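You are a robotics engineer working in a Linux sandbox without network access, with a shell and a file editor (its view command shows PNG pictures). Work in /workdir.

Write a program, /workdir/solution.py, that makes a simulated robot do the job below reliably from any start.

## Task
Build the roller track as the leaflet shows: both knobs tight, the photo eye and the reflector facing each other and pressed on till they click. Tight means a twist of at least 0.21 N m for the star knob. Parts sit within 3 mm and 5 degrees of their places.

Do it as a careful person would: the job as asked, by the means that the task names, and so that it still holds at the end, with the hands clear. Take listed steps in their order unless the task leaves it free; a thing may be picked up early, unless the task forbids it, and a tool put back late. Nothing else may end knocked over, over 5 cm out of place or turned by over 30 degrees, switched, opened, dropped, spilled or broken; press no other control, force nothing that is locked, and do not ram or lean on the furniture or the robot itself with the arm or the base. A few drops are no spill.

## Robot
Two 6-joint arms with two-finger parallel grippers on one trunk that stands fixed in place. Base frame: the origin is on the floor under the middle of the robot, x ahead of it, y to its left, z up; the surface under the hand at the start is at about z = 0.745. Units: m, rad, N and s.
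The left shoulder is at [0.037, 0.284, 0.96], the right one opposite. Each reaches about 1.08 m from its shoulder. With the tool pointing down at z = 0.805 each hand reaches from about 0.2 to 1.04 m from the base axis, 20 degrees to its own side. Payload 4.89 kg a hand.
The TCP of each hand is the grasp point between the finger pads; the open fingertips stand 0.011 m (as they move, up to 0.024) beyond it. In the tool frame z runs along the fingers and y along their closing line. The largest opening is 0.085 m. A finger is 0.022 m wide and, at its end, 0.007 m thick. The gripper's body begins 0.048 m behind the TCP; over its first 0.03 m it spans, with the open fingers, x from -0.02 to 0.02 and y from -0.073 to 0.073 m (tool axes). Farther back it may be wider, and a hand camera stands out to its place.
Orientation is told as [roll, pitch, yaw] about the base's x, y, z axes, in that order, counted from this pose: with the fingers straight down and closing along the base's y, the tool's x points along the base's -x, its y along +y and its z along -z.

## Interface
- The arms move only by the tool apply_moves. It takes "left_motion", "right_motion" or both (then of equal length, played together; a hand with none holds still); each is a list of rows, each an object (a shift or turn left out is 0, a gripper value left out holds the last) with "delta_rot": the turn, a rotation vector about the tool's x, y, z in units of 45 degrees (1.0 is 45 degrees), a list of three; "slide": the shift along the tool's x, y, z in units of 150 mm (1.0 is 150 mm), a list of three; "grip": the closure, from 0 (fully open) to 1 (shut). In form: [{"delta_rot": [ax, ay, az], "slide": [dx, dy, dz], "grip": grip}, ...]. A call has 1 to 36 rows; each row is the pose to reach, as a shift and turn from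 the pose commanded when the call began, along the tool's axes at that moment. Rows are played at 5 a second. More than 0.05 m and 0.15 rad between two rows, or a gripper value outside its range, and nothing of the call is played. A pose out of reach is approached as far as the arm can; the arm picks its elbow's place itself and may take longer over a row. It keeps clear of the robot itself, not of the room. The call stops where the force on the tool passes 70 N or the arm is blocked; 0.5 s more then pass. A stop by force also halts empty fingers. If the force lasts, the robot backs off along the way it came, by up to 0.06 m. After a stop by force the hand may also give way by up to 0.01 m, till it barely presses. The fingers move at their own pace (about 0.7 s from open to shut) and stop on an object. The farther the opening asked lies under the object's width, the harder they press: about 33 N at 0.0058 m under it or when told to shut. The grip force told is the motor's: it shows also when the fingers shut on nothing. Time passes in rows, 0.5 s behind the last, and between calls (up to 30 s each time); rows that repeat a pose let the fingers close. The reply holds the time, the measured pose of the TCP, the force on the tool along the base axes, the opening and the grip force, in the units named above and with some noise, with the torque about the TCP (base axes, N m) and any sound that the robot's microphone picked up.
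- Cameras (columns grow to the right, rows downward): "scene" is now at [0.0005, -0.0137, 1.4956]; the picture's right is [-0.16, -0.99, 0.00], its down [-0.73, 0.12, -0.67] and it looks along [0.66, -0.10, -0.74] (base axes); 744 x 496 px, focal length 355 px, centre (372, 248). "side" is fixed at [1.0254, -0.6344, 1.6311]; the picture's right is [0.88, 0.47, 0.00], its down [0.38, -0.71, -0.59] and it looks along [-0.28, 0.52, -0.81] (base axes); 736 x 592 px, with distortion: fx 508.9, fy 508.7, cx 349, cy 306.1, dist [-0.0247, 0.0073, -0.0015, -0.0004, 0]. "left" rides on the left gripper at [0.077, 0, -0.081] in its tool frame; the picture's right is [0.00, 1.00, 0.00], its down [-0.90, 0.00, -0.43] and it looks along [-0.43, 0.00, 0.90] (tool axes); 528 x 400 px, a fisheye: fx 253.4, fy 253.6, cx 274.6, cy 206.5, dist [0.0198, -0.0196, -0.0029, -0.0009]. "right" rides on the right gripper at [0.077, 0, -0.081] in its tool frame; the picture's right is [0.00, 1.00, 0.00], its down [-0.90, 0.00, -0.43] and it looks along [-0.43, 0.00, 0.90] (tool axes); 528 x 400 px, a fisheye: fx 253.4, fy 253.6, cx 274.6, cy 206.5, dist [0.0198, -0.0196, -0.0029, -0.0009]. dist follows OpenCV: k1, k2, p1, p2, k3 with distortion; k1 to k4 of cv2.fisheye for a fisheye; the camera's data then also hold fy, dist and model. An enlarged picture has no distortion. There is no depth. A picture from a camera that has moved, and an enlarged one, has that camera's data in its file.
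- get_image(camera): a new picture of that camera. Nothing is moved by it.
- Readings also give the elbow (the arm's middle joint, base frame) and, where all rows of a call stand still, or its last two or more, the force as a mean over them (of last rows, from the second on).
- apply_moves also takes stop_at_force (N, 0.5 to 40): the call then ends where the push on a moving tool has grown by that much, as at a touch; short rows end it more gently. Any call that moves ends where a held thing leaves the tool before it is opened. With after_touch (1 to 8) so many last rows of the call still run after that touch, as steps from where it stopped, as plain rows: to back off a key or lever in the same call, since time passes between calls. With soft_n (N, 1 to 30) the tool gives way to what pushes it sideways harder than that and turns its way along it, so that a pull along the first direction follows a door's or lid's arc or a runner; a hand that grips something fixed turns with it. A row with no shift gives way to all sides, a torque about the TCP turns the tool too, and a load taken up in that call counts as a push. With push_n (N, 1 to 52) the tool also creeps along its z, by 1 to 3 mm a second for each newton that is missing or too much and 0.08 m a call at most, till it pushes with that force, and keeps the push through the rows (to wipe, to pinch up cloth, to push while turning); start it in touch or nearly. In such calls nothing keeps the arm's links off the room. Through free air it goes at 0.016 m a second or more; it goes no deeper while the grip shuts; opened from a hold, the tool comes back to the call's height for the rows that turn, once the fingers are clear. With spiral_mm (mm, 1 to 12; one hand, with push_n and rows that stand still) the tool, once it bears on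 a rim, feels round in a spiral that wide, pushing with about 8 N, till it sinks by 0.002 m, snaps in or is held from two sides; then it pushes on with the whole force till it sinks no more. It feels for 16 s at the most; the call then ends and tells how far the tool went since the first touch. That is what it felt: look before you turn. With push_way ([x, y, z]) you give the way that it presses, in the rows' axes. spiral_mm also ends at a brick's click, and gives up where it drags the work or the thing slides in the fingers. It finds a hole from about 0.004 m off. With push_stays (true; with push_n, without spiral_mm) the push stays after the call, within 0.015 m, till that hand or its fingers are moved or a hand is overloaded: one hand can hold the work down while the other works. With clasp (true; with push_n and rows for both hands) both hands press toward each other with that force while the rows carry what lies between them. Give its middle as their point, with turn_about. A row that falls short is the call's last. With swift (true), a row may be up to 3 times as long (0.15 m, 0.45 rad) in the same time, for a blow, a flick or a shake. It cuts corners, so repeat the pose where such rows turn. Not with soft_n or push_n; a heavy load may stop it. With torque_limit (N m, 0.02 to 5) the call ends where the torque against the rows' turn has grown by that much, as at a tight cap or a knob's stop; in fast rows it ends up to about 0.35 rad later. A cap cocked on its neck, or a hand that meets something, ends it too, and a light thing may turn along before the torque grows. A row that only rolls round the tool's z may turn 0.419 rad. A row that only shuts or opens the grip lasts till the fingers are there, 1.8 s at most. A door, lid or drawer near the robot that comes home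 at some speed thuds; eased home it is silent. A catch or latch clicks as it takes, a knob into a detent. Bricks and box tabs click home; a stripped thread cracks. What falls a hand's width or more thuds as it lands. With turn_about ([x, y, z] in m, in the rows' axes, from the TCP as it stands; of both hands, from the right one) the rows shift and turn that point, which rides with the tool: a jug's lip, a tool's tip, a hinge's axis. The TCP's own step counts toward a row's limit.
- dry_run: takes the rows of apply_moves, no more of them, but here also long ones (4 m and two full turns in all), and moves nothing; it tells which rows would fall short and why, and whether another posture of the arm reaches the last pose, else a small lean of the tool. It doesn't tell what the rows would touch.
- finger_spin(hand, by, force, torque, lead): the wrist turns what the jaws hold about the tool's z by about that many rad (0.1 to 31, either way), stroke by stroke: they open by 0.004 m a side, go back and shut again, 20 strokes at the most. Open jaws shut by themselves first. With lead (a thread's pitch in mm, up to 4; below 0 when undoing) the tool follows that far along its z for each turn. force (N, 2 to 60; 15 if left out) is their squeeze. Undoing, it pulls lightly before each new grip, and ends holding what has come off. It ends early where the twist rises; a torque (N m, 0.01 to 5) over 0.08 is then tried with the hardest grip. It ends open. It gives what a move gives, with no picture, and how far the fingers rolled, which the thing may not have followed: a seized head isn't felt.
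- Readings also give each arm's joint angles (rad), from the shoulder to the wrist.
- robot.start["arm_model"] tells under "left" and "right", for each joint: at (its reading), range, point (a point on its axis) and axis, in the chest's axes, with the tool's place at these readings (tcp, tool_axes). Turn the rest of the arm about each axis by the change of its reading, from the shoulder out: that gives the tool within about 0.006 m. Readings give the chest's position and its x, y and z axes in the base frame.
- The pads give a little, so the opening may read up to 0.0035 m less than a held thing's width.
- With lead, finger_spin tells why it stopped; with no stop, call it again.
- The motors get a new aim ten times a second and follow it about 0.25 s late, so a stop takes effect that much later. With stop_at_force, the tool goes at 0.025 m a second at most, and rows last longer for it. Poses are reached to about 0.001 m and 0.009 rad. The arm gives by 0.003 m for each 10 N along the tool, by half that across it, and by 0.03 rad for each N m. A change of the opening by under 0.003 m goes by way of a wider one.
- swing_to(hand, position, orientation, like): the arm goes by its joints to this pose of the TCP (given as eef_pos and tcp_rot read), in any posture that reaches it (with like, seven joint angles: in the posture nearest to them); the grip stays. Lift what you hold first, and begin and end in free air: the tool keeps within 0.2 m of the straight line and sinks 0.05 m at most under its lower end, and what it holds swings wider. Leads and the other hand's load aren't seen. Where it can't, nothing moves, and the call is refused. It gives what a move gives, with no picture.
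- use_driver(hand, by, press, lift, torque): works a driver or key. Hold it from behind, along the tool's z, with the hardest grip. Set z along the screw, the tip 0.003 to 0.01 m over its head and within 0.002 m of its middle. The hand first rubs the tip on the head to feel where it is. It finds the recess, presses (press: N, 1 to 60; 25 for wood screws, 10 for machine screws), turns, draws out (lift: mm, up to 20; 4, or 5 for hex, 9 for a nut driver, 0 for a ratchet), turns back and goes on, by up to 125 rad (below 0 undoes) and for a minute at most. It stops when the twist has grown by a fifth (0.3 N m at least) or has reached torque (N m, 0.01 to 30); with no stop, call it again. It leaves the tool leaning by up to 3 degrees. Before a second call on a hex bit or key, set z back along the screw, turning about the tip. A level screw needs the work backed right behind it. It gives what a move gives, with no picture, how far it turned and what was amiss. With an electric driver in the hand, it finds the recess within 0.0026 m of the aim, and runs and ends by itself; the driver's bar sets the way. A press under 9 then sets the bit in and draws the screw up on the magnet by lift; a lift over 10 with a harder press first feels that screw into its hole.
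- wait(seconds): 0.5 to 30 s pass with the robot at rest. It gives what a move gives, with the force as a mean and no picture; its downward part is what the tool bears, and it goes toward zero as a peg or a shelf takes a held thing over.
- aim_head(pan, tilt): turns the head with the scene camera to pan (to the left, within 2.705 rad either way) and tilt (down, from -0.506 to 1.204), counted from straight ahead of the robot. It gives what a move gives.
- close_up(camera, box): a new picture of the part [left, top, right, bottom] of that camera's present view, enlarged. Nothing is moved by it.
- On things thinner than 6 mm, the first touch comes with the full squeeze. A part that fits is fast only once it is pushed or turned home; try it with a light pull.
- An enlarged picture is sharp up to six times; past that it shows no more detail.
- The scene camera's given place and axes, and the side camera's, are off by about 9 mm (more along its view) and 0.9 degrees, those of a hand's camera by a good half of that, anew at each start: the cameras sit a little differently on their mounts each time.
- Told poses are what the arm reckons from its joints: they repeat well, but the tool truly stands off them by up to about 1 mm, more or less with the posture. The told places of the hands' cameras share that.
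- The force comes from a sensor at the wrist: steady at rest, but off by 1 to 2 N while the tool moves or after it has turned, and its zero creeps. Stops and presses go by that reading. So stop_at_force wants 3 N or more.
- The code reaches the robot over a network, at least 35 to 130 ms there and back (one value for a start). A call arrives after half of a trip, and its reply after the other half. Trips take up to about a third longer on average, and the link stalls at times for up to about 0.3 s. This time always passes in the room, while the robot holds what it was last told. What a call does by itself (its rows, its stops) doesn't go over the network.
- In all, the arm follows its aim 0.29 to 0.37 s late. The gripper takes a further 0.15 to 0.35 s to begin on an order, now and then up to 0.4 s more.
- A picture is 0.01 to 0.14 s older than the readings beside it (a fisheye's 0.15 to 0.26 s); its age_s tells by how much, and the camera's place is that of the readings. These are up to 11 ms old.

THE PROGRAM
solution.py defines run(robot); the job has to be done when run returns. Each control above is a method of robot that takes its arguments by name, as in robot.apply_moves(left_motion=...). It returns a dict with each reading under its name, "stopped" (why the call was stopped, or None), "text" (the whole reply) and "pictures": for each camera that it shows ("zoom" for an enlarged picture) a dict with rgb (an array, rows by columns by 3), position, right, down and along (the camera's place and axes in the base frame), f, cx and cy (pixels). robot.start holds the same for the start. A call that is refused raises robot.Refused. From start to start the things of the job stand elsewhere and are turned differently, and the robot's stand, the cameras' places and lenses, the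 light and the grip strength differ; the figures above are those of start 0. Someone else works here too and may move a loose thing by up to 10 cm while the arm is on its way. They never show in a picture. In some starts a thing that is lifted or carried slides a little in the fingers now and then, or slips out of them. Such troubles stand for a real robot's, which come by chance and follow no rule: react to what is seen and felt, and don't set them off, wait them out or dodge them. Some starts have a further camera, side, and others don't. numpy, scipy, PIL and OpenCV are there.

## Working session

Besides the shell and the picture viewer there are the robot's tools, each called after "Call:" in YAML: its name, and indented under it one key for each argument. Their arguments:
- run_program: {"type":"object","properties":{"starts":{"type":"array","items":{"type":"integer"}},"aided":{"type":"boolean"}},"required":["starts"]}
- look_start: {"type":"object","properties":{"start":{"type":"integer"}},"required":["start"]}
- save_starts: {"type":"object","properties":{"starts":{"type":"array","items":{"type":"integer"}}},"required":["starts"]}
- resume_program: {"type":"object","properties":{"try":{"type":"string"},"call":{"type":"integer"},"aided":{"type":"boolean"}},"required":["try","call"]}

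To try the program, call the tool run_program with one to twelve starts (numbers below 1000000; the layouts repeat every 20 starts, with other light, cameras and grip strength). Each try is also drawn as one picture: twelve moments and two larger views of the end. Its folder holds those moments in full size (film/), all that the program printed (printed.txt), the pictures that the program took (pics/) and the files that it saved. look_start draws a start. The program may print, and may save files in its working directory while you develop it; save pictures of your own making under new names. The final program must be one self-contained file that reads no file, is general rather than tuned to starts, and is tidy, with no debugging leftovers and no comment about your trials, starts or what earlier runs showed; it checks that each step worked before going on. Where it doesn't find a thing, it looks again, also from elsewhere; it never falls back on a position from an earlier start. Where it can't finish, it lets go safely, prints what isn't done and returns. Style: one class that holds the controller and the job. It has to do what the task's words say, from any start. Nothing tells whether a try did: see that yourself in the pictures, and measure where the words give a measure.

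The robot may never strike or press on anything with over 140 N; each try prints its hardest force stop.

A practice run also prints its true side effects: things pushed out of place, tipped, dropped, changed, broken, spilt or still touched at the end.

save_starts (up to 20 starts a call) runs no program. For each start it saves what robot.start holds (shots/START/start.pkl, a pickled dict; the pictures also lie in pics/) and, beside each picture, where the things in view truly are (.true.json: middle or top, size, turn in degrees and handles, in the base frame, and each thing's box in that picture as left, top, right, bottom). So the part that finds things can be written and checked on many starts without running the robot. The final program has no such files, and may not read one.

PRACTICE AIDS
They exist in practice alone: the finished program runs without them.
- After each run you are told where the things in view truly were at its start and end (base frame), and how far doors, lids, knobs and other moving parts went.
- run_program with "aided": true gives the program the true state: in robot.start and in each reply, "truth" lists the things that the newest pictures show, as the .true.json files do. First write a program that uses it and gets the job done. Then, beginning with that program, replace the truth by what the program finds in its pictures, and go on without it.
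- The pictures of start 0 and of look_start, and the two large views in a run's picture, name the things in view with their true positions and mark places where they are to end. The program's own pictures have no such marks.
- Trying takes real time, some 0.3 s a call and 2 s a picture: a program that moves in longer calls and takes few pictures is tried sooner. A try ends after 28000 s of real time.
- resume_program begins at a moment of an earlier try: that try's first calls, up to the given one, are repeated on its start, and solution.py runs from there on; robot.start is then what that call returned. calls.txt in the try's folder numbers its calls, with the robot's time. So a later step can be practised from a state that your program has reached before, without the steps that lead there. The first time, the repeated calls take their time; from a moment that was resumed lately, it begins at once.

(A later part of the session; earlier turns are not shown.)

```bash
cd /workdir && sed -n 421,860p solution.py
```

```text
                return
            way = [self.aim[hand]] + self.line(self.aim[hand], goal)
        if self.reading["stopped"] or self.apart(self.tool(hand), goal)[0] > 3 * MM:
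            raise RuntimeError("a move fell short")

    def obstacles(self, without=()):
        things = [thing for thing in self.loose if all(thing is not other for other in without)]
        found = self.room + self.clutter + [(self.shapes[thing.kind].solids, thing.pose) for thing in things]
        return found if self.bed is None else found + [(self.track().solids, self.bed)]

    def track(self):
        return self.joined([("bed", np.eye(4))] + [(step.kind, step.place) for step in self.steps if step.done])

    def travel(self, goal, opening=None):
        """Goes up, across above everything in the way, and down to a pose, or as near as the arm stretches."""
        points = self.hand_points(opening or self.reading[self.hand + "_opening"])[::3]
        if self.held:
            points = np.vstack([points, self.carry(self.held.pose, self.shapes[self.held.kind].edges[::2, 0])])
        start, goal = self.aim[self.hand], self.drawn_in(goal)
        ends, obstacles = [start, goal], self.obstacles()
        for height in np.arange(min(start[2, 3], goal[2, 3]), 1.2, 0.015):
            lifted = [self.raised(pose, max(0, height - pose[2, 3])) for pose in (start, goal)]
            ends = [new if self.reaches(self.hand, new) else old for new, old in zip(lifted, ends)]
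            if height > max(start[2, 3], goal[2, 3]) - 0.015:
                way = np.array(ends + self.line(*ends, step=0.015))
                high = self.carry(way, points)[..., 2].min() > TABLE + 0.02
                if high and self.leeway(self.hand, way, points, obstacles).min() > 0.011:
                    break
        self.move(*ends, goal, opening=opening)

    def feel(self, goal, force, step):
        """Goes straight to a pose in short steps; tells whether it got there without a touch of that force."""
        start = self.aim[self.hand]
        count = int(np.linalg.norm(goal[:3, 3] - start[:3, 3]) / step) + 1
        way = [self.pose((start[:3, 3] - goal[:3, 3]) * (1 - k / count)) @ goal for k in range(1, count + 1)]
        return self.play(way + way[-1:], stop_at_force=force)

    def grip(self, opening):
        self.play([self.aim[self.hand]] * 5, opening)

    def park(self):
        if self.hand:
            self.travel(self.down(0.4, 0.78 * SIDE[self.hand], 1.15, 0.6 * SIDE[self.hand]))
        self.hand = None

    def use(self, hand):
        """Makes a hand the working one; the other waits aside."""
        if hand != self.hand:
            self.park()
            self.hand = hand

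    # ------------------------------------------------------------------ pictures

    def look(self, box):
        return self.make_view(self.hand, self.robot.close_up(camera=self.hand, box=box)["pictures"]["zoom"])

    def make_view(self, hand, picture):
        axes = Rotation.from_matrix(np.array([picture["right"], picture["down"], picture["along"]]).T).as_matrix()
        tool = self.pose(self.reading[hand + "_eef_pos"])
        tool[:3, :3] = axes @ self.told_mount[:3, :3].T
        rgb = np.asarray(picture["rgb"], np.float32)
        return Record(hand=hand, tool=tool, f=picture["f"], centre=np.array([picture["cx"], picture["cy"]]) - 0.5,
                      size=np.array(rgb.shape[1::-1]), tone=cv2.GaussianBlur(rgb, (0, 0), 0.7), ridges={},
                      colours=self.colour_maps(hand, rgb), fingers=self.gripper(self.reading[hand + "_opening"]))

    def colour_maps(self, hand, rgb):
        """How well each pixel suits each colour, judged against the table's own tint and brightness."""
        def ramp(value, low, high):
            return np.clip((value - low) / (high - low), 0, 1).astype(np.float32)

        logs = np.log(cv2.GaussianBlur(rgb, (0, 0), 0.9) + 6)
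        tint, level = logs[..., (0, 2)] - logs[..., 1:2], logs.mean(-1)
        sample = tint[::3, ::3][level[::3, ::3] > 4]
        if hand not in self.table_tint:
            # The table is the bluest of the large things in a camera's first picture.
            self.table_tint[hand] = np.median(sample[np.argsort(sample @ (1, -1))[:len(sample) // 3]], axis=0)
        table = self.table_tint[hand]
        for reach in (0.1, 0.08, 0.06, 0.05):
            near = np.linalg.norm(sample - table, axis=1) < reach
            if near.sum() > 1500:
                table = sample[near].mean(0)
        self.table_tint[hand] = 0.7 * self.table_tint[hand] + 0.3 * table
        red, blue = np.moveaxis(tint - table - (0.19, -0.12), -1, 0)
        strength, hue = np.hypot(red, blue), np.degrees(np.arctan2(blue, red))

        def coloured(middle, width, least):
            off = np.abs((hue - middle + 180) % 360 - 180)
            return ramp(off, width + 5, width - 5) * ramp(strength, 0.75 * least, 1.25 * least)

        maps = {"blue": coloured(132, 22, 0.45), "green": coloured(210, 28, 0.4), "yellow": coloured(275, 16, 0.6),
                "orange": coloured(307, 16, 0.55), "red": coloured(355, 28, 0.4)}
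        maps["table"] = coloured(150, 35, 0.125) * (1 - maps["blue"])
        weight = cv2.resize(maps["table"] * (level > 3.8), None, fx=0.125, fy=0.125, interpolation=cv2.INTER_AREA)
        small = cv2.resize(level * maps["table"] * (level > 3.8), weight.shape[::-1], interpolation=cv2.INTER_AREA)
        usual = (small.sum() + 4.9) / (weight.sum() + 1)
        around = (cv2.GaussianBlur(small, (0, 0), 2.5) + 0.02 * usual) / (cv2.GaussianBlur(weight, (0, 0), 2.5) + 0.02)
        level -= cv2.resize(around.astype(np.float32), level.shape[::-1])
        maps["grey"] = ramp(strength, 0.17, 0.09)
        maps["light"] = maps["grey"] * ramp(level, -0.25, -0.05)
        maps["pale"] = np.maximum(maps["light"], coloured(355, 28, 0.12))
        maps["dark"] = maps["grey"] * ramp(level, -0.05, -0.25)
        maps["black"] = ramp(strength, 0.3, 0.2) * ramp(level, -0.5, -0.8)
        maps["track"] = np.max([maps[colour] for colour in ("dark", "blue", "green", "yellow")], axis=0)
        maps["table"] *= ramp(level, -1.3, -0.9)
        return {colour: share.astype(np.float16) for colour, share in maps.items()}

    def camera(self, view):
        return view.tool @ self.mount[view.hand]

    def project(self, view, points, camera=None):
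        seen = self.carry(np.linalg.inv(self.camera(view) if camera is None else camera), points)
        return seen[..., :2] / np.maximum(seen[..., 2:], 0.01) * view.f + view.centre

    def in_sight(self, view, points, blockers=()):
        """Which points are in the picture and hidden by neither the hand nor the blockers (solids, pose)."""
        pixels = self.project(view, points)
        free = np.all((pixels > 4) & (pixels < view.size - 5), axis=1)
        for solids, pose in [(view.fingers, view.tool), *blockers]:
            back = np.linalg.inv(pose)
            eye, ends = (back @ self.camera(view))[:3, 3], self.carry(back, points)
            for solid in solids:
                outside = solid.planes[:, :3] @ eye + solid.planes[:, 3] + 0.05 * MM
                if outside.max() > 0:
                    rate = (ends - eye) @ solid.planes[:, :3].T + 1e-12
                    enter = np.where(rate < 0, -outside / rate, 0).max(1)
                    free &= enter > np.where(rate > 0, -outside / rate, 1).min(1).clip(max=1)
        return free

    def features(self, views, shape, pose, blockers):
        """For each view that shows enough of a model: the edge points and the upward skin points in sight."""
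        blockers, sights = [(shape.solids, pose), *blockers], []
        bend = np.einsum("nj,nj->n", shape.edges[:, 2], shape.edges[:, 3])
        for view in views:
            eye = (np.linalg.inv(pose) @ self.camera(view))[:3, 3]
            facing = np.einsum("nkj,nj->nk", shape.edges[:, 2:], eye - shape.edges[:, 0]) > 0
            edges = shape.edges[np.where((bend > 0.8) & (bend < 0.999), facing[:, 0] != facing[:, 1], facing.any(1))]
            edges = edges[self.in_sight(view, self.carry(pose, edges[:, 0]), blockers)]
            rays = eye - shape.skin[:, 0]
            shown = np.einsum("nj,nj->n", shape.skin[:, 1], rays) > 0.35 * np.linalg.norm(rays, axis=1)
            shown &= shape.skin[:, 1] @ pose[2, :3] > np.where(shape.colours == "light", 0.3, -0.3)
            shown &= self.in_sight(view, self.carry(pose, shape.skin[:, 0]), blockers)
            sights.append(Record(view=view, points=edges[:, 0], along=edges[:, 1], skin=shape.skin[shown, 0],
                                 colours=shape.colours[shown]))
        return [seen for seen in sights if len(seen.points) >= 12]

    def edge_normals(self, seen, pose):
        pixels = self.project(seen.view, self.carry(pose, seen.points))
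        along = self.project(seen.view, self.carry(pose, seen.points + seen.along * 1e-4)) - pixels
        return pixels, along[:, ::-1] * (-1, 1) / (np.linalg.norm(along, axis=1, keepdims=True) + 1e-12)

    def ridge_maps(self, view, blur):
        """For eight directions, how clearly an edge across it runs through each pixel, or within so many of it."""
        if blur and blur not in view.ridges:
            disc = cv2.getStructuringElement(cv2.MORPH_ELLIPSE, (2 * blur + 1,) * 2)
            view.ridges[blur] = np.array([cv2.GaussianBlur(cv2.dilate(ridge, disc), (0, 0), blur / 2 + 0.25)
                                          for ridge in self.ridge_maps(view, 0)])
        elif blur not in view.ridges:
            roots = np.sqrt(view.tone + 10)
            dx, dy = cv2.Sobel(roots, -1, 1, 0, scale=1 / 8), cv2.Sobel(roots, -1, 0, 1, scale=1 / 8)
            slopes = np.array([np.linalg.norm(dx * np.cos(angle) + dy * np.sin(angle), axis=2)
                               for angle in np.arange(8) * np.pi / 8])
            clear = np.maximum(slopes - np.roll(slopes, 4, axis=0) - 0.03, 0)
            view.ridges[0] = (255 * clear / (clear + 0.25)).astype(np.uint8)
        return view.ridges[blur]

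    def match_edges(self, seen, pose, reach):
        """Where the picture shows an edge within reach (pixels) of each model edge point."""
        pixels, normals = self.edge_normals(seen, pose)
        steps = np.arange(-reach - 1, reach + 1.1, 0.5)
        grid = (pixels[:, None] + steps[:, None] * normals[:, None]).astype(np.float32)
        profile = cv2.remap(seen.view.tone, grid, None, cv2.INTER_CUBIC, borderMode=cv2.BORDER_REPLICATE)
        slope, steps = np.linalg.norm(profile[:, 2:] - profile[:, :-2], axis=2), steps[2:-2]
        left, middle, right = slope[:, :-2], slope[:, 1:-1], slope[:, 2:]
        merit = np.where((middle >= left) & (middle > right), middle * np.exp(-(steps / reach) ** 2), 0)
        best = np.arange(len(pixels)), merit.argmax(1)
        finer = 0.25 * (left[best] - right[best]) / np.minimum(left[best] - 2 * middle[best] + right[best], -1e-6)
        weight = np.where(merit[best] > 0, np.clip((middle[best] - 3) / 12, 0, 1), 0)
        return pixels + (steps[best[1]] + finer.clip(-0.25, 0.25))[:, None] * normals, normals, weight

    def rate(self, sights, pose, trials, blur):
        """How well each trial pose near a pose suits the pictures: its edges and its colours, both from 0 to 1."""
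        def cells(view, points):
            pixels = np.rint(self.project(view, self.carry(trials, points))).astype(int)
            return pixels[..., 1].clip(0, view.size[1] - 1), pixels[..., 0].clip(0, view.size[0] - 1)

        edges, shares = [], []
        stride = 1 + len(trials) * sum(len(seen.points) for seen in sights) // 400000
        for seen in sights:
            view, normals = seen.view, self.edge_normals(seen, pose)[1][::stride]
            direction = np.rint(np.arctan2(normals[:, 1], normals[:, 0]) * 8 / np.pi).astype(int) % 8
            edges.append(self.ridge_maps(view, int(blur))[(direction, *cells(view, seen.points[::stride]))])
            shares += [view.colours[colour][cells(view, seen.skin[seen.colours == colour])]
                       for colour in set(seen.colours)]
        return np.hstack(edges).mean(1) / 255, np.hstack(shares).mean(1, float) if shares else np.zeros(len(trials))

    def fit(self, views, shape, guess, spread, blockers=(), axes=None):
        """The model's pose in some views, within a spread (three shifts in mm, three turns in degrees, along the
        base's or the given axes) of a guess, with how well its edges and colours suit; None if out of sight."""
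        spread = np.r_[np.multiply(spread[:3], MM), np.radians(spread[3:])]
        frame = self.pose(self.carry(guess, shape.middle)[0])
        frame[:3, :3] = np.eye(3) if axes is None else axes[:3, :3]
        rest = np.linalg.inv(frame) @ guess

        def moved(step):
            return frame @ self.pose(step[..., :3] * spread[:3], step[..., 3:] * spread[3:]) @ rest

        def pixels_near(sights, step, size):
            nearby = moved(step + size * np.eye(7, 6, -1))
            return np.hstack([self.project(seen.view, self.carry(nearby, seen.points)) for seen in sights])

        def refine(step):
            sights = self.features(views, shape, moved(step), blockers)
            if not sights:
                return None
            for reach in (3, 2, 2, 1.5):
                matches = [self.match_edges(seen, moved(step), reach) for seen in sights]
                found, normals, weight = map(np.concatenate, zip(*matches))
                for _ in range(3):
                    off = ((pixels_near(sights, step, 1e-3) - found) * normals).sum(-1)
                    slope = (off[1:] - off[0]) / 1e-3
                    trust = slope * weight / (1 + (off[0] * 2.4 / reach) ** 2) ** 2 * min(2, 400 / len(weight))
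                    firmness = trust @ slope.T + 4 * np.eye(6)
                    step = step - np.linalg.solve(firmness, trust @ off[0] + 4 * step)
            pose = moved(step)
            (edge,), (colour,) = self.rate(sights, pose, pose[None], 0)
            merit = np.mean(weight / (1 + (off[0] / 0.7) ** 2)) + 0.5 * edge + 0.2 * colour - 0.01 * step @ step
            return Record(pose=pose, edge=edge, colour=colour, merit=merit, sights=sights, count=len(weight),
                          step=step, firmness=firmness)

        random, steps, width = np.random.default_rng(0), np.zeros((1, 6)), np.ones(6)
        for _ in range(6):
            sights = self.features(views, shape, moved(steps[0]), blockers)
            if not sights:
                return None
            nearby = pixels_near(sights, steps[0], 1)
            sweep = np.linalg.norm(nearby[1:] - nearby[0], axis=-1).mean(1)
            trials = steps[random.integers(len(steps), size=1500)] + random.uniform(-1, 1, (1500, 6)) * width
            steps, blur = np.vstack([steps, trials]).clip(-1.2, 1.2), (sweep * width).max() / 7
            edge, colour = self.rate(sights, moved(steps[0]), moved(steps), blur)
            steps = steps[np.argsort(-(edge + 0.5 * colour - 0.01 * (steps ** 2).sum(1)))[:30]]
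            width = np.minimum(width, 3.2 * blur / (sweep + 1e-9))
            if blur < 1:
                break
        distinct = [steps[0]]
        for step in steps[1:]:
            if min(np.abs((step - other) * sweep).max() for other in distinct) > 2.5:
                distinct.append(step)
        best = self.best_of(map(refine, distinct[:3] + [np.zeros(6)]))
        if best is None:
            return None
        sizes, ways = np.linalg.eigh(best.firmness / np.outer(sweep + 1, sweep + 1))
        weakest = ways[:, np.argmax(np.abs(ways).T @ sweep / sizes ** 0.5)] / (sweep + 1)
        return self.best_of([best] + [refine(best.step + shift * weakest) for shift in (-7, 7)])

    @staticmethod
    def best_of(fits, colour_weight=0):
        return max(filter(None, fits), key=lambda fit: fit.merit + colour_weight * fit.colour, default=None)

    # ------------------------------------------------------------------ finding things

    def chart(self, views, colour, height, blockers=(), alike=None):
        """A colour's share in each cell of the map at some heights (mm) over the table, and in how many views.
        What the blockers cover does not count; with alike, only where their uppermost solid has such a colour."""
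        covers = sorted(((self.carry(pose, solid.corners), not alike or solid.colour in alike)
                         for solids, pose in blockers for solid in solids), key=lambda cover: cover[0][:, 2].max())
        total = np.zeros((np.size(height), *self.grid.shape[:2], 2), np.float32)
        for view in views:
            hidden = np.zeros(view.size[::-1], np.float32)
            for corners, hides in covers + [(self.carry(view.tool, solid.corners), True) for solid in view.fingers[3:]]:
                outline = self.project(view, corners).clip(-5000, 5000)
                cv2.fillConvexPoly(hidden, cv2.convexHull(outline.astype(np.int32)), int(hides))
            free = 1 - cv2.dilate(hidden, np.ones((7, 7)))
            lens = np.array([[view.f, 0, view.centre[0]], [0, view.f, view.centre[1]], [0, 0, 1]])
            for layer, z in zip(total, np.atleast_1d(height)):
                cells = np.array([[CELL, 0, MAP_X[0]], [0, CELL, MAP_Y[0]], [0, 0, TABLE + z * MM], [0, 0, 1]])
                layer += cv2.warpPerspective(np.dstack([view.colours[colour] * free, free]),
                                             lens @ np.linalg.inv(self.camera(view))[:3] @ cells, layer.shape[1::-1],
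                                             flags=cv2.INTER_LINEAR | cv2.WARP_INVERSE_MAP)
        for layer in total:
            layer[..., 0] /= layer[..., 1] + 0.01
        return total[..., 0].squeeze(), total[..., 1].squeeze()

    @staticmethod
    def blobs(mask, least):
        """The connected regions of a mask, without what is narrower than so many cells; the largest first."""
        mask = cv2.morphologyEx(mask.astype(np.uint8), cv2.MORPH_OPEN, np.ones((least, least)))
        count, labels = cv2.connectedComponents(mask, connectivity=4)
        return [labels == label + 1 for label in np.argsort(-np.bincount(labels.ravel(), minlength=count)[1:])[:40]]

    def map_table(self, views):
        """Finds the table's top, the wall behind it and the leaflets that lean before the wall."""
        share = self.chart(views, "table", 0)[0]
        sure = self.blobs(share > 0.6, 5)
        if not sure:
            raise RuntimeError("the table is not in sight")
        bare = self.blobs(share > 0.12, 4)[0]
        outline = cv2.boxPoints(cv2.minAreaRect(cv2.findNonZero(sure[0].astype(np.uint8))))
        top = cv2.fillConvexPoly(np.zeros(bare.shape, np.uint8), outline.astype(np.int32), 1)
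        self.table = cv2.erode(top, np.ones((9, 9))) > 0
        wall = self.grid[self.table][:, 0].max() / MM
        solids = [self.block((wall, wall + 100), 1500, (0, 1000))]
        for blob in self.blobs(self.table & ~bare, 35):
            x, y = self.grid[blob].T / MM
            if x.max() > wall - 60:
                sides = y[x < x.min() + 40].min(), y[x < x.min() + 40].max()
                solids.append(self.solid([(x.min() + back, side, z) for back, z in LEAFLET for side in sides]))
                self.table &= cv2.dilate(blob.astype(np.uint8), np.ones((5, 5))) == 0
        self.room = [([solid], self.pose((0, 0, TABLE))) for solid in solids]

    def map_clutter(self, views):
        """Makes an obstacle of each small thing on the table that is not a part of the job."""
        self.clutter = []
        share, seen = self.chart(views, "table", 0, self.obstacles()[len(self.room):])
        covered = self.table & (seen > 0.5) & (share < 0.3)
        for blob in self.blobs(cv2.dilate(covered.astype(np.uint8), np.ones((3, 3))), 7):
            rim = cv2.convexHull((self.grid[blob] / MM).astype(np.float32))[:, 0]
            if np.ptp(rim, axis=0).max() < 130:
                solid = self.solid([(x, y, z) for x, y in rim for z in (0, 35)], "any")
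                self.clutter.append(([solid], self.pose((0, 0, TABLE))))

    def on_table(self, points):
        cells = np.rint((points[..., :2] - self.grid[0, 0]) / CELL).astype(int)
        cells = cells.clip(0, np.array(self.table.shape[::-1]) - 1)
        return self.table[cells[..., 1], cells[..., 0]]

    def spots(self, views, kind, count, blockers):
        """The poses on the table where a thing's colour best fills its outline and ends there."""
        colour, length, width, height = LOOKS[kind]
        share = self.chart(views, colour, height, blockers)[0]
        half = int(np.hypot(length, width) / 2 * MM / CELL) + 6
        y, x = np.mgrid[-half:half + 1, -half:half + 1] * CELL / MM
        best, yaws = np.full(share.shape, -1.0), np.zeros(share.shape)
        for yaw in np.arange(0, np.pi, min(0.2, 8 / max(length, width))):
            out = np.maximum(np.abs(x * np.cos(yaw) + y * np.sin(yaw)) - length / 2,
                             np.abs(y * np.cos(yaw) - x * np.sin(yaw)) - width / 2)
            core, rim = np.clip(0.5 - out / 2, 0, 1), np.clip(3.5 - np.abs(out - 6), 0, 1)
            score = cv2.filter2D(share, -1, core / core.sum() - 0.8 * rim / rim.sum())
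            best, yaws = np.maximum(score, best), np.where(score > best, yaw, yaws)
        best[~self.table], found = -1, []
        while len(found) < count and best.max() > 0.3:
            peak = np.unravel_index(best.argmax(), best.shape)
            pose = self.pose((*self.grid[peak], TABLE + height * MM * (kind == "roller")), (0, 0, yaws[peak]))
            found.append(pose)
            away = np.abs((self.grid - self.grid[peak]) @ pose[:2, :2]) / MM
            best[np.all(away < (0.8 * length, width), axis=-1)] = -1
        return found

    def identify(self, views, kind, guess, reach, blockers):
        """The best fit of a thing near a guess, whichever way it faces, in the view that shows it best."""
        shape = self.track() if kind == "bed" else self.shapes[kind]
        points = self.carry(guess, shape.edges[::5, 0])
        view = max(views, key=lambda view: self.in_sight(view, points, blockers).mean()
                   - np.linalg.norm(self.camera(view)[:3, 3] - guess[:3, 3]))
        rise, tilt = (3, 6) if kind == "roller" else (0.15, 0.2)
        ways = {"bed": 2, "eye": 4, "reflector": 4}.get(kind, 1)
        spread = reach, reach, rise, 0.2, tilt, 0.01 if kind == "knob" else 3 + 400 / max(LOOKS[kind][1:3])
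        return self.best_of([self.fit([view], shape, guess @ self.at(yaw=2 * np.pi * k / ways), spread, blockers, guess)
                             for k in range(ways)], colour_weight=1)

    def find(self, views, kind, count, before, blockers=()):
        """Up to so many standing things of a kind, the surest first; tries also where they were before."""
        fixture, things = kind in ("bed", "cradle"), []
        edge, colour = {"bed": (0.3, 0.5), "cradle": (0.3, 0.25)}.get(kind, (0.45, 0.5))
        for guess in self.spots(views, kind, count + (7 if kind == "reflector" else 3), blockers) + before:
            fit = self.identify(views, kind, guess, 14 if kind == "bed" else 8, blockers)
            if fit and fit.edge > edge and fit.colour > colour:
                evidence = fit.merit if fixture else self.evidence(kind, self.fit(
                    views, self.shapes[kind], fit.pose, (2, 2, 1, 0.2, 1, 2), blockers, fit.pose))
                if fixture or evidence > 4:
                    things.append(Record(kind=kind, pose=fit.pose, evidence=evidence, stray=False, sure=True))
        found = []
        for thing in sorted(things, key=lambda thing: -thing.evidence):
            if all(self.apart(thing.pose, other.pose)[0] > 0.012 for other in found):
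                found.append(thing)
        return found[:count]

    def bodies(self, views, kind, least):
        """The points of each body of a part's colour that so many views show and no known thing accounts for."""
        colour, heights = LOOKS[kind][0], np.arange(4, 130 if kind in BARS else 100, 6)
        share, seen = self.chart(views, colour, heights, self.obstacles()[len(self.room):],
                                 (colour, "any", *ALIKE.get(colour, ())))
        filled = (share > 0.6) & (seen > least - 0.5) & self.table
        filled = ndimage.binary_opening(filled, np.ones((1, 4, 4)))
        linked = ndimage.binary_dilation(filled, np.ones((1, 3, 3)), 3) if kind in BARS else filled
        labels, (layer, row, column) = ndimage.label(linked, output=np.uint16)[0][filled], np.nonzero(filled)
        points = np.c_[self.grid[row, column], TABLE + heights[layer] * MM]
        return [points[labels == label] for label, _ in Counter(labels.tolist()).most_common(12)]

    def go_near(self, goal):
        """Takes the open hand to a pose, or as near to it as it reaches and the room allows."""
        for _ in range(200):
            gap = self.leeway(self.hand, goal, self.hand_points(0.085), self.room)
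            if gap > 0.019 and self.reaches(self.hand, goal):
                break
            goal[:2, 3] += 0.02 * ((0.45, 0.2 * SIDE[self.hand]) - goal[:2, 3])
        try:
            self.travel(goal, opening=0.085)
        except RuntimeError:
            if self.reading["stopped"]:
                raise

    def look_from(self, goal):
        self.go_near(goal)
        return self.look(FAR_BOX)

    def look_around(self, point, radius):
        """Slanting views of what lies round a point from four sides, from high enough to clear all on the table."""
        def stations(hand):
            ahead = self.posture(hand, self.down(*point, 0))[1]
            back = self.pose(-self.carry(self.told_mount, np.array([0, 0, LOOK_DISTANCE]))[0])
            return [self.down(*point, ahead + yaw) @ back for yaw in np.array([-3, -1, 1, 3]) * np.pi / 4]

        self.use(max(SIDE, key=lambda hand: sum(self.reaches(hand, goal) for goal in stations(hand))
                     + 0.5 * (hand == self.hand) + 0.1 * SIDE[hand] * point[1]))
        lens, views = self.robot.start["pictures"][self.hand], []
        half = lens["f"] * radius / LOOK_DISTANCE
        for goal in stations(self.hand):
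            self.go_near(goal)
            ray = self.carry(np.linalg.inv(self.tool(self.hand) @ self.mount[self.hand]), point)[0]
            middle = (lens["cx"], lens["cy"]) + lens["f"] * np.arctan(ray[:2] / ray[2])
            middle = middle.clip(half, np.array(lens["rgb"].shape[1::-1]) - half)
            views.append(self.look(np.r_[middle - half, middle + half].round().astype(int).tolist()))
        return views

    def evidence(self, kind, fit):
        """How much speaks for a fit of a part; less if it would float, or lie inside the table or another thing."""
        if not fit:
            return 0
        points = self.carry(fit.pose, self.shapes[kind].edges[::3, :1])
        gaps = np.minimum(self.clearance(points, self.obstacles()), points[:, 0, 2] - TABLE)
        share = 0.3 if np.mean(gaps < -3 * MM) > 0.1 else 0.6 if gaps.min() > 6 * MM else 1
        return share * np.sqrt(fit.count) * (fit.merit - 0.5)

    def lay(self, body, kind):
        """A level frame along a body of points, and its slope; of a bar only the points near its axis count."""
        for _ in range(5 if kind in BARS else 1):
            middle = np.percentile(body, (2, 98), axis=0).mean(0)
            along, across = np.linalg.svd((body - body.mean(0))[:, :2], full_matrices=False)[2]
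            off = np.abs((body - np.median(body, axis=0))[:, :2] @ across)
            body = body[off <= max(np.percentile(off, 85), 0.012)]
```

```bash
cd /workdir && sed -n 861,1180p solution.py
```

```text
        slope = np.polyfit(body[:, :2] @ along, body[:, 2], 1)[0] * (LOOKS[kind][1] > 60)
        return self.pose(middle, (0, 0, np.arctan2(*along[::-1]))), np.arctan(slope)

    def recognise(self, views, kind, point, expected=None):
        """The best fit of a part near a point, however it lies; tries also its place, and where it is expected."""
        def attempt(guess, spread, axes):
            fits.append(self.fit(views, shape, guess, spread, self.obstacles(), axes))

        shape, guided, fits = self.shapes[kind], SEATS[kind][2], []
        place = self.bed @ self.next_step(kind).place @ self.at(z=guided / 2)
        attempt(place, (3, 3, guided / 2 + 1, 2, 3, 3), place)
        if expected is not None:
            attempt(expected, (12, 12, 3, 3, 3, 10), None)
        near = [body for body in self.bodies(views, kind, 2) if np.hypot(*(body - point).T[:2]).min() < 0.08]
        spread = (22, 8, 12, 40, 6, 4) if kind in BARS else (12, 12, 12, 25, 25, 20 if LOOKS[kind][1] > 60 else 45)
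        for (flat, slope), turn in product([self.lay(body, kind) for body in near[:2]], self.attitudes(kind, True)):
            frame, lying = flat @ self.pose(turn=(0, -slope, 0)), turn @ self.pose(-shape.middle)
            attempt(frame @ lying, spread, frame)
            for floor in (0, BED_TOP)[:1 + (kind in BARS)]:
                attempt(self.raised(flat @ lying, floor * MM - self.lowest(kind, flat @ lying)),
                        (spread[0], 12, 2, 2, 1, 4 + spread[5]), flat)
        rolls = [self.pose(turn=(k * np.pi / 4, 0, 0)) for k in range(1, 8)]
        changes = [self.at(shift) for shift in (-84, -42, 42, 84)] + rolls if kind in BARS else self.attitudes(kind)
        best, last = max(fits, key=lambda fit: self.evidence(kind, fit)), 0
        while self.evidence(kind, best) > last + 1.5:
            last, middle = self.evidence(kind, best), best.pose @ self.pose(shape.middle)
            for change in changes:
                attempt(middle @ change @ self.pose(-shape.middle),
                        (22, 6, 6, 20, 3, 3) if kind in BARS else (5, 5, 5, 15, 15, 15), middle)
            best = max(fits, key=lambda fit: self.evidence(kind, fit))
        return best if self.evidence(kind, best) > 6 and best.edge > 0.4 and best.colour > 0.3 else None

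    def examine(self, kind, spot=None, pose=None):
        """Looks closely for a part near a spot or a pose, and again if it lies off the middle of the pictures.
        A part that does not stand on the table is a stray."""
        middle = self.pose(self.shapes[kind].middle)
        for _ in range(2):
            point = np.append(spot if pose is None else (pose @ middle)[:2, 3], TABLE + 0.03)
            fit = self.recognise(self.look_around(point, 0.19 if kind in BARS else 0.1), kind, point, pose)
            if not fit:
                return
            upside_down = kind == "rail" and fit.pose[2, 2] < 0
            pose = fit.pose @ middle @ self.pose(turn=(np.pi * upside_down, 0, 0)) @ np.linalg.inv(middle)
            if np.hypot(*((pose @ middle)[:2, 3] - point[:2])) < 0.05:
                rest = 9 if kind == "roller" else 3
                stray = self.askew(kind, pose[2, :3]) > 0.13 or self.lowest(kind, pose) > rest * MM
                pose = pose if stray else self.level(pose) if kind == "roller" else self.resting(pose)
                self.loose.append(Record(kind=kind, pose=pose, stray=stray, sure=True))
                return

    def search(self, views, kind, count):
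        """Looks for missing parts wherever their colour shows, first near where the last part was handled."""
        spots, count = [body.mean(0)[:2] for body in self.bodies(views, kind, 1)], count + len(self.loose)
        if self.trail is not None:
            spots.sort(key=lambda spot: np.linalg.norm(spot - self.trail))
            spots.insert(sum(np.linalg.norm(spot - self.trail) < 0.15 for spot in spots[:2]), self.trail)
        for spot in spots[:count - len(self.loose) + 4]:
            if len(self.loose) < count:
                self.examine(kind, spot)

    def find_parts(self, views):
        """Finds the parts that are still to be built in; those that are doubtful or missing get a closer look."""
        built = [(self.track().solids, self.bed)]
        wanted = Counter(["cradle"] + [step.kind for step in self.steps if not step.done])
        known, self.loose, self.clutter, doubtful = self.loose, [], self.foreign, []
        for kind, count in wanted.items():
            before = [thing.pose for thing in known if thing.kind == kind and thing.sure and not thing.stray]
            for thing in self.find(views, kind, count, before, built):
                untouched = self.trail is None and (thing.evidence > 15 or kind == "roller")
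                unmoved = any(np.hypot(*(thing.pose - old)[:2, 3]) < 0.008 for old in before)
                (self.loose if untouched or unmoved or kind == "cradle" else doubtful).append(thing)
        for thing in doubtful:
            self.examine(thing.kind, pose=thing.pose)
        for kind, count in (wanted - Counter(["cradle"] + [thing.kind for thing in self.loose])).items():
            self.search(views, kind, count)
        self.map_clutter(views)
        self.foreign = self.clutter if len(self.loose) == sum(wanted.values()) else []

    def audit(self, views):
        """Takes back each step whose colourful part no longer shows in its place; tells whether there was none."""
        blockers, gone = [(self.track().solids, self.bed)], []
        for step in self.steps:
            if step.done and step.kind in ("roller", "stop", "rail", "eye"):
                pose = self.bed @ step.place
                sights = self.features(views, self.shapes[step.kind], pose, blockers)
                if sum(len(seen.skin) for seen in sights) > 15 and self.rate(sights, pose, pose[None], 0)[1] < 0.15:
                    step.done, gone = False, gone + [step]
        return not gone

    def survey(self):
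        """Looks over the table with both hands, each time from a little elsewhere, and finds what is on it."""
        views, (dx, dy, yaw) = [], SURVEY_SHIFTS[self.surveys % len(SURVEY_SHIFTS)]
        self.surveys += 1
        for hand in sorted(SIDE, key=lambda hand: hand != self.hand):
            self.use(hand)
            views += [self.look_from(self.down(x + dx, (y + dy) * SIDE[hand], 1.1, yaw * SIDE[hand]))
                      for x, y in SURVEY]
        self.map_table(views)
        before = [] if self.bed is None else [self.resting(self.bed)]
        beds = self.find(views, "bed", 1, before)
        if not beds:
            raise RuntimeError("the bed is not in sight")
        self.bed = beds[0].pose @ self.at(yaw=np.pi * any(beds[0].pose[:3, 0] @ old[:3, 0] < 0 for old in before))
        for hand in sorted(SIDE, key=lambda hand: hand != self.hand):
            if self.mount[hand] is self.told_mount:
                self.use(hand)
                self.calibrate()
        self.map_table(views)
        self.audit(views)
        self.find_parts(views)

    def follow_arrow(self, views):
        """Turns the bed's frame round if the flow arrow's white head shows at its other end."""
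        def brightness(pose):
            points = self.carry(pose, np.array(list(product((54, 56, 58), (-5, -3, 3, 5), [BED_TOP]))) * MM)
            pixels = [self.project(view, points)[self.in_sight(view, points)].round().astype(int) for view in views]
            return np.vstack([view.tone[y, x] for view, (x, y) in zip(views, map(np.transpose, pixels))]).mean()

        self.bed = max(self.bed, self.bed @ self.at(yaw=np.pi), key=brightness)

    def calibrate(self):
        """Finds how the working hand's camera sits on its mount, from views of the bed."""
        hand, shape = self.hand, self.track()
        views = [self.look_from(self.down(*self.bed[:2, 3] + (0.03 * np.cos(yaw), shift + 0.03 * np.sin(yaw)), z, yaw))
                 for shift, z, yaw in ((0.1, 1.02, 0), (-0.1, 1.02, 0), (0, 0.95, 1.5), (0, 0.95, -1.5))]
        for spread in ((14, 14, 8, 1.5, 1.5, 3), (3, 3, 3, 0.7, 0.7, 1)):
            fits = [self.fit([view], shape, self.bed, spread) for view in views]
            fits = [fit for fit in fits if fit and fit.edge > 0.3]
            if len(fits) < 3:
                self.mount[hand] = self.told_mount
                raise RuntimeError("the bed is not where it was seen")

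            def unpack(values):
                return (self.told_mount @ self.pose(values[:3] * 0.004, values[3:6] * 0.008),
                        self.bed @ self.at(values[6] * 30, values[7] * 30, 0, values[8] * 0.1))

            def misfit(values):
                mount, bed = unpack(values)
                parts = [values]
                for fit in fits:
                    view, points = fit.sights[0].view, fit.sights[0].points[::fit.count // 12]
                    parts.append((self.project(view, self.carry(bed, points), view.tool @ mount)
                                  - self.project(view, self.carry(fit.pose, points))).ravel())
                return np.concatenate(parts)

            self.bed = self.resting(self.bed)
            self.mount[hand], self.bed = unpack(least_squares(misfit, np.zeros(9), loss="soft_l1").x)
            self.follow_arrow(views)

    # ------------------------------------------------------------------ planning

    def make_steps(self):
        """What the leaflet shows, in its order: each part's kind and its place on the bed."""
        sides, quarter = (-POST_Y, POST_Y), np.pi / 2
        parts = ([("frame", self.at(0, y, BED_TOP)) for y in sides]
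                 + [("roller", self.at(x, 0, BED_TOP + 28, quarter)) for x in NOTCHES[:5]]
                 + [("stop", self.at(NOTCHES[5], 0, BED_TOP, quarter))]
                 + [("rail", self.at(0, y, FRAME_TOP)) for y in sides]
                 + [("knob", self.at(POST_X, y, RAIL_TOP)) for y in sides]
                 + [("eye", self.at(-POST_X, -POST_Y, RAIL_TOP, quarter)),
                    ("reflector", self.at(-POST_X, POST_Y, RAIL_TOP, -quarter))])
        return [Record(kind=kind, place=place, done=False) for kind, place in parts]

    def next_step(self, kind=None):
        return next((step for step in self.steps if not step.done and kind in (None, step.kind)), None)

    def grasp(self, width, shift=0, height=0, lean=0):
        """A tool pose from above, with the fingertips at a height and shifted toward the camera's side (mm)."""
        tips = self.at(-shift, 0, height) @ self.pose(turn=(0, lean, 0))
        return tips @ self.at(z=self.fingertip(width * MM) / MM) @ DOWN

    def grasps(self, kind, way, leans):
        """The tool's poses in a standing part's frame for one way of gripping it, and what each costs."""
        (turn, width, middle), (ways, heights, shifts) = way, GRIPS[kind]
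        options = list(product((0, 180), enumerate(heights), shifts, leans))
        poses = [self.at(middle, yaw=np.radians(turn + flip))
                 @ self.grasp(width, shift, height + 11 * abs(np.sin(lean)), lean)
                 for flip, (_, height), shift, lean in options]
        costs = [0.2 * rank + 0.012 * abs(shift - shifts[0]) + abs(lean) + 0.1 * (width - ways[0][1])
                 for _, (rank, _), shift, lean in options]
        return np.array(poses), np.array(costs)

    def hindrance(self, hand, tools, opening, obstacles, floor=TABLE + 1.5 * MM):
        """What it costs to bring a hand down to each pose: more if crowded or failed before, infinite out of reach."""
        points = self.hand_points(opening)
        fine = self.reaches(hand, tools) & self.reaches(hand, self.raised(tools, HOVER))
        fine &= (tools[:, 2, :3] @ points.T).min(1) + tools[:, 2, 3] > floor
        costs, gaps = np.full(len(tools), np.inf), self.leeway(hand, tools[fine], points, obstacles)
        costs[fine] = np.select([gaps > 0, gaps > -0.02], [np.exp(-np.abs(gaps) / 0.003), 1 - gaps / 0.001], np.inf)
        for failed, tool in self.failures:
            unlike = np.abs((tools - tool)[:, :3] / (0.3, 0.3, 0.3, 0.01)).max(axis=(1, 2))
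            costs += 0.6 * (failed == hand) * np.exp(-unlike)
        return costs

    def plan(self, kind, things):
        """The best part, hand, grasp and turn at its place; the plan leads onward unless the part must move first."""
        place, plans = self.next_step(kind).place, []
        for leans in LEANS:
            for way, hand in product(GRIPS[kind][0], SIDE):
                (grasps, costs), width = self.grasps(kind, way, leans), way[1] * MM
                turns, placing = [None], [np.full(len(grasps), RELAY_COST)]
                for turn in self.turns(kind) if kind != "knob" or leans == LEANS[0] else ():
                    tools = self.bed @ place @ turn @ grasps
                    facing = tools[:, :3, 0] @ self.bed[:3, 0] * (kind in BARS)
                    hindrance = self.hindrance(hand, tools, width + 4 * MM, self.obstacles(things))
                    placing.append(np.where(hindrance < 1, hindrance / 2, 2 * hindrance) - facing / 4)
                    turns.append(turn)
                for thing, (spare, extra) in product(things, SPARES):
                    tools, opening = self.level(thing.pose) @ grasps, width + spare * MM
                    picking = self.hindrance(hand, tools, opening, self.obstacles([thing]))
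                    total = picking + placing + costs + extra
                    turn, grasp = np.unravel_index(total.argmin(), total.shape)
                    plans.append(Record(thing=thing, hand=hand, grasp=grasps[grasp], width=width, opening=opening,
                                        turn=turns[turn], onward=turn > 0, cramped=picking[grasp] > CRAMPED,
                                        cost=total.min() + 0.1 * (hand != self.hand)))
            best = min(plans, key=lambda plan: plan.cost, default=None)
            if best and best.cost < 0.8:
                break
        return best if best and np.isfinite(best.cost) else None

    def plan_rescue(self, thing):
        """The best way to grip a stray, and which of its sides is up when it is set down; onward if that rights it."""
        shape, lie, plans = self.shapes[thing.kind], self.lie(thing.pose[2, :3]), []
        for quarter, hand, (spare, extra) in product(range(4), SIDE, SPARES):
            box = self.pose(shape.middle) @ lie @ self.at(yaw=quarter * np.pi / 2)
            length, width, height = np.ptp(self.carry(np.linalg.inv(box), shape.corners), axis=0) / MM
            if width > 60:
                continue
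            shifts = (0, -12, 12, -24, 24, -40, 40)[:1 + 2 * int(min(length / 45, 3))]
            ways = [(shift, lean, self.grasp(0, lean=lean)[2, :3]) for shift in shifts for lean in (0, -0.44, 0.44)]
            if length > 60:
                ways.append((shifts[-1], 0, np.array([0, SIDE[hand], 0])))
            else:
                ways += [(0, lean, self.grasp(0, lean=after)[2, :3]) for lean, after in (TIPPING, TIPPING[::-1])]
            options = [Record(thing=thing, hand=hand, width=width * MM, opening=(width + spare) * MM, shift=shift,
                              grasp=box @ self.grasp(width, shift, tips, lean), up=up, handed=bool(up[1]),
                              cost=extra + 0.012 * abs(shift) + 0.04 * (tips + 8))
                       for shift, lean, up in ways for tips in (-8, -4, 0, 4) + (12,) * int(height > 40)]
            tools = thing.pose @ np.array([option.grasp for option in options])
            costs = self.hindrance(hand, tools, (width + spare) * MM, self.obstacles([thing]))
            for option, tool, cost in zip(options, tools, costs):
                option.up = (option.grasp[:3, :3] @ option.up).round()
                gain = self.askew(thing.kind, lie[:3, 2]) - self.askew(thing.kind, option.up)
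                option.onward, option.cramped = gain > 1, cost > CRAMPED
                option.cost += cost + 0.3 * np.arccos(-tool[2, 2].clip(-1, 1)) - gain + 0.1 * (hand != self.hand)
                plans += [option] if np.isfinite(cost) and (option.onward or option.up @ lie[:3, 2] > 0.5) else []
        return min(plans, key=lambda plan: plan.cost, default=None)

    def plan_slide(self, plan, tool):
        """A hand, and its two poses on a part's top, that slide the part to where the fingers have room for it."""
        thing, shape, plans = plan.thing, self.shapes[plan.thing.kind], []
        points, obstacles = self.carry(thing.pose, shape.edges[::7, 0]), self.obstacles([thing])
        yaws = np.arctan2(tool[1, 1], tool[0, 1]) + np.arange(16) * np.pi / 8
        shifts = np.array([(length * np.cos(yaw), length * np.sin(yaw), 0)
                           for length, yaw in product((0.01, 0.02, 0.03, 0.05, 0.08, 0.12, 0.16), yaws)])
        slid = points + (0, 0, 3 * MM) + np.linspace(0, 1, 11)[:, None, None, None] * shifts[:, None]
        gaps = self.clearance(slid, obstacles)
        free = (gaps.min(0) > gaps[0].clip(max=0) - 3 * MM) & (gaps[-1] > 0) & self.on_table(slid[-1]).all(1)
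        gripping = self.hindrance(plan.hand, self.pose(shifts) @ tool, plan.width + 0.012, obstacles)
        top = *self.carry(thing.pose, shape.middle)[0, :2], points[:, 2].max() + self.fingertip(0)
        starts = np.array([self.down(*top, yaw) for yaw in yaws[::2]])
        for hand, k in product(SIDE, np.flatnonzero(free & (gripping < 2.5))):
            # A roller rolls, so it stays under the fingertips only for a short way across its axis.
            across = abs(shifts[k] @ tool[:3, 1]) * (thing.kind == "roller")
            ends = self.pose(shifts[k] / max(1, across / 0.02)) @ starts
            costs = np.maximum(*(self.hindrance(hand, tools, 0, obstacles) for tools in (starts, ends)))
            costs += 0.2 * np.abs(starts[:, :3, 1] @ tool[:3, 1]) + 0.1 * (hand != self.hand)
            plans.append(Record(hand=hand, start=starts[costs.argmin()], end=ends[costs.argmin()],
                                cost=costs.min() + gripping[k] + 4 * np.linalg.norm(shifts[k])))
        return min((plan for plan in plans if plan.cost < 2.5), key=lambda plan: plan.cost, default=None)

    def free_spot(self):
        """A pose on the table to set the held part down in: clear of everything, and good to fetch it from."""
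        kind, grasp, shape = self.held.kind, np.linalg.inv(self.held.pose), self.shapes[self.held.kind]
        lie, stray = self.lie(self.held.up).T, self.askew(kind, self.held.up) > 1
        height = TABLE - self.carry(lie, shape.corners)[:, 2].min()
        spots = np.array([self.pose((x, y, height), (0, 0, yaw)) for x, y, yaw in product(
            np.arange(0.3, 0.85, 0.03), np.arange(-0.48, 0.49, 0.03), np.arange(8) * np.pi / 4)]) @ lie
        points = self.carry(spots, shape.edges[::12, 0])
        room = self.clearance(points, self.obstacles(), 0.05) * self.on_table(points).all(1)
        ranks = np.hypot(spots[:, 0, 3] - 0.5, spots[:, 1, 3]) - 20 * room
        spots = spots[np.argsort(ranks)[:np.clip(np.count_nonzero(room > 0.012), 1, 1500)]]
        costs = [self.hindrance(self.hand, some @ grasp, self.held.width + 0.01, self.obstacles(), TABLE - 0.01)
                 for some in np.array_split(spots, 1 + len(spots) // 200)]
        spots = spots[np.concatenate(costs) < 0.1]
        if not len(spots):
            raise RuntimeError("there is no free spot")
        for spot in spots[:60:5]:
            thing = Record(kind=kind, pose=spot)
            plan = self.plan_rescue(thing) if stray else self.plan(kind, [thing])
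            if plan and plan.onward:
                return spot
        return spots[0]

    # ------------------------------------------------------------------ handling a part

    def approach(self, kind):
        """Goes over the best part of a kind and looks closely at it; returns the plan for it."""
        for _ in range(3):
            plan = self.plan(kind, [thing for thing in self.loose if thing.kind == kind])
            if not plan:
                raise RuntimeError(f"no {kind} is found within reach")
            thing, expected = plan.thing, plan.thing.pose
            self.use(plan.hand)
            self.attempt, self.trail = (plan.hand, self.level(expected) @ plan.grasp), expected[:2, 3]
            self.travel(self.attempt[1] @ self.at(z=-140 if kind in BARS else -80), plan.opening)
            view = self.look(FAR_BOX if kind in BARS else CLOSE_BOX)
            fit = self.identify([view], kind, expected, 9, self.obstacles([thing]))
            thing.sure = False
            if not fit or fit.edge < 0.45 or fit.colour < 0.3:
                raise RuntimeError(f"the {kind} is not where it was seen")
            thing.pose, thing.sure = fit.pose, True
            distance, angle = self.apart(expected, fit.pose)
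            if distance < 4 * MM and angle < 0.1:
                break
        return plan

    def take(self, plan, tool):
        """Feels its way down to a tool pose round a part, and shuts the fingers on it."""
        thing, self.attempt = plan.thing, (plan.hand, tool)
```

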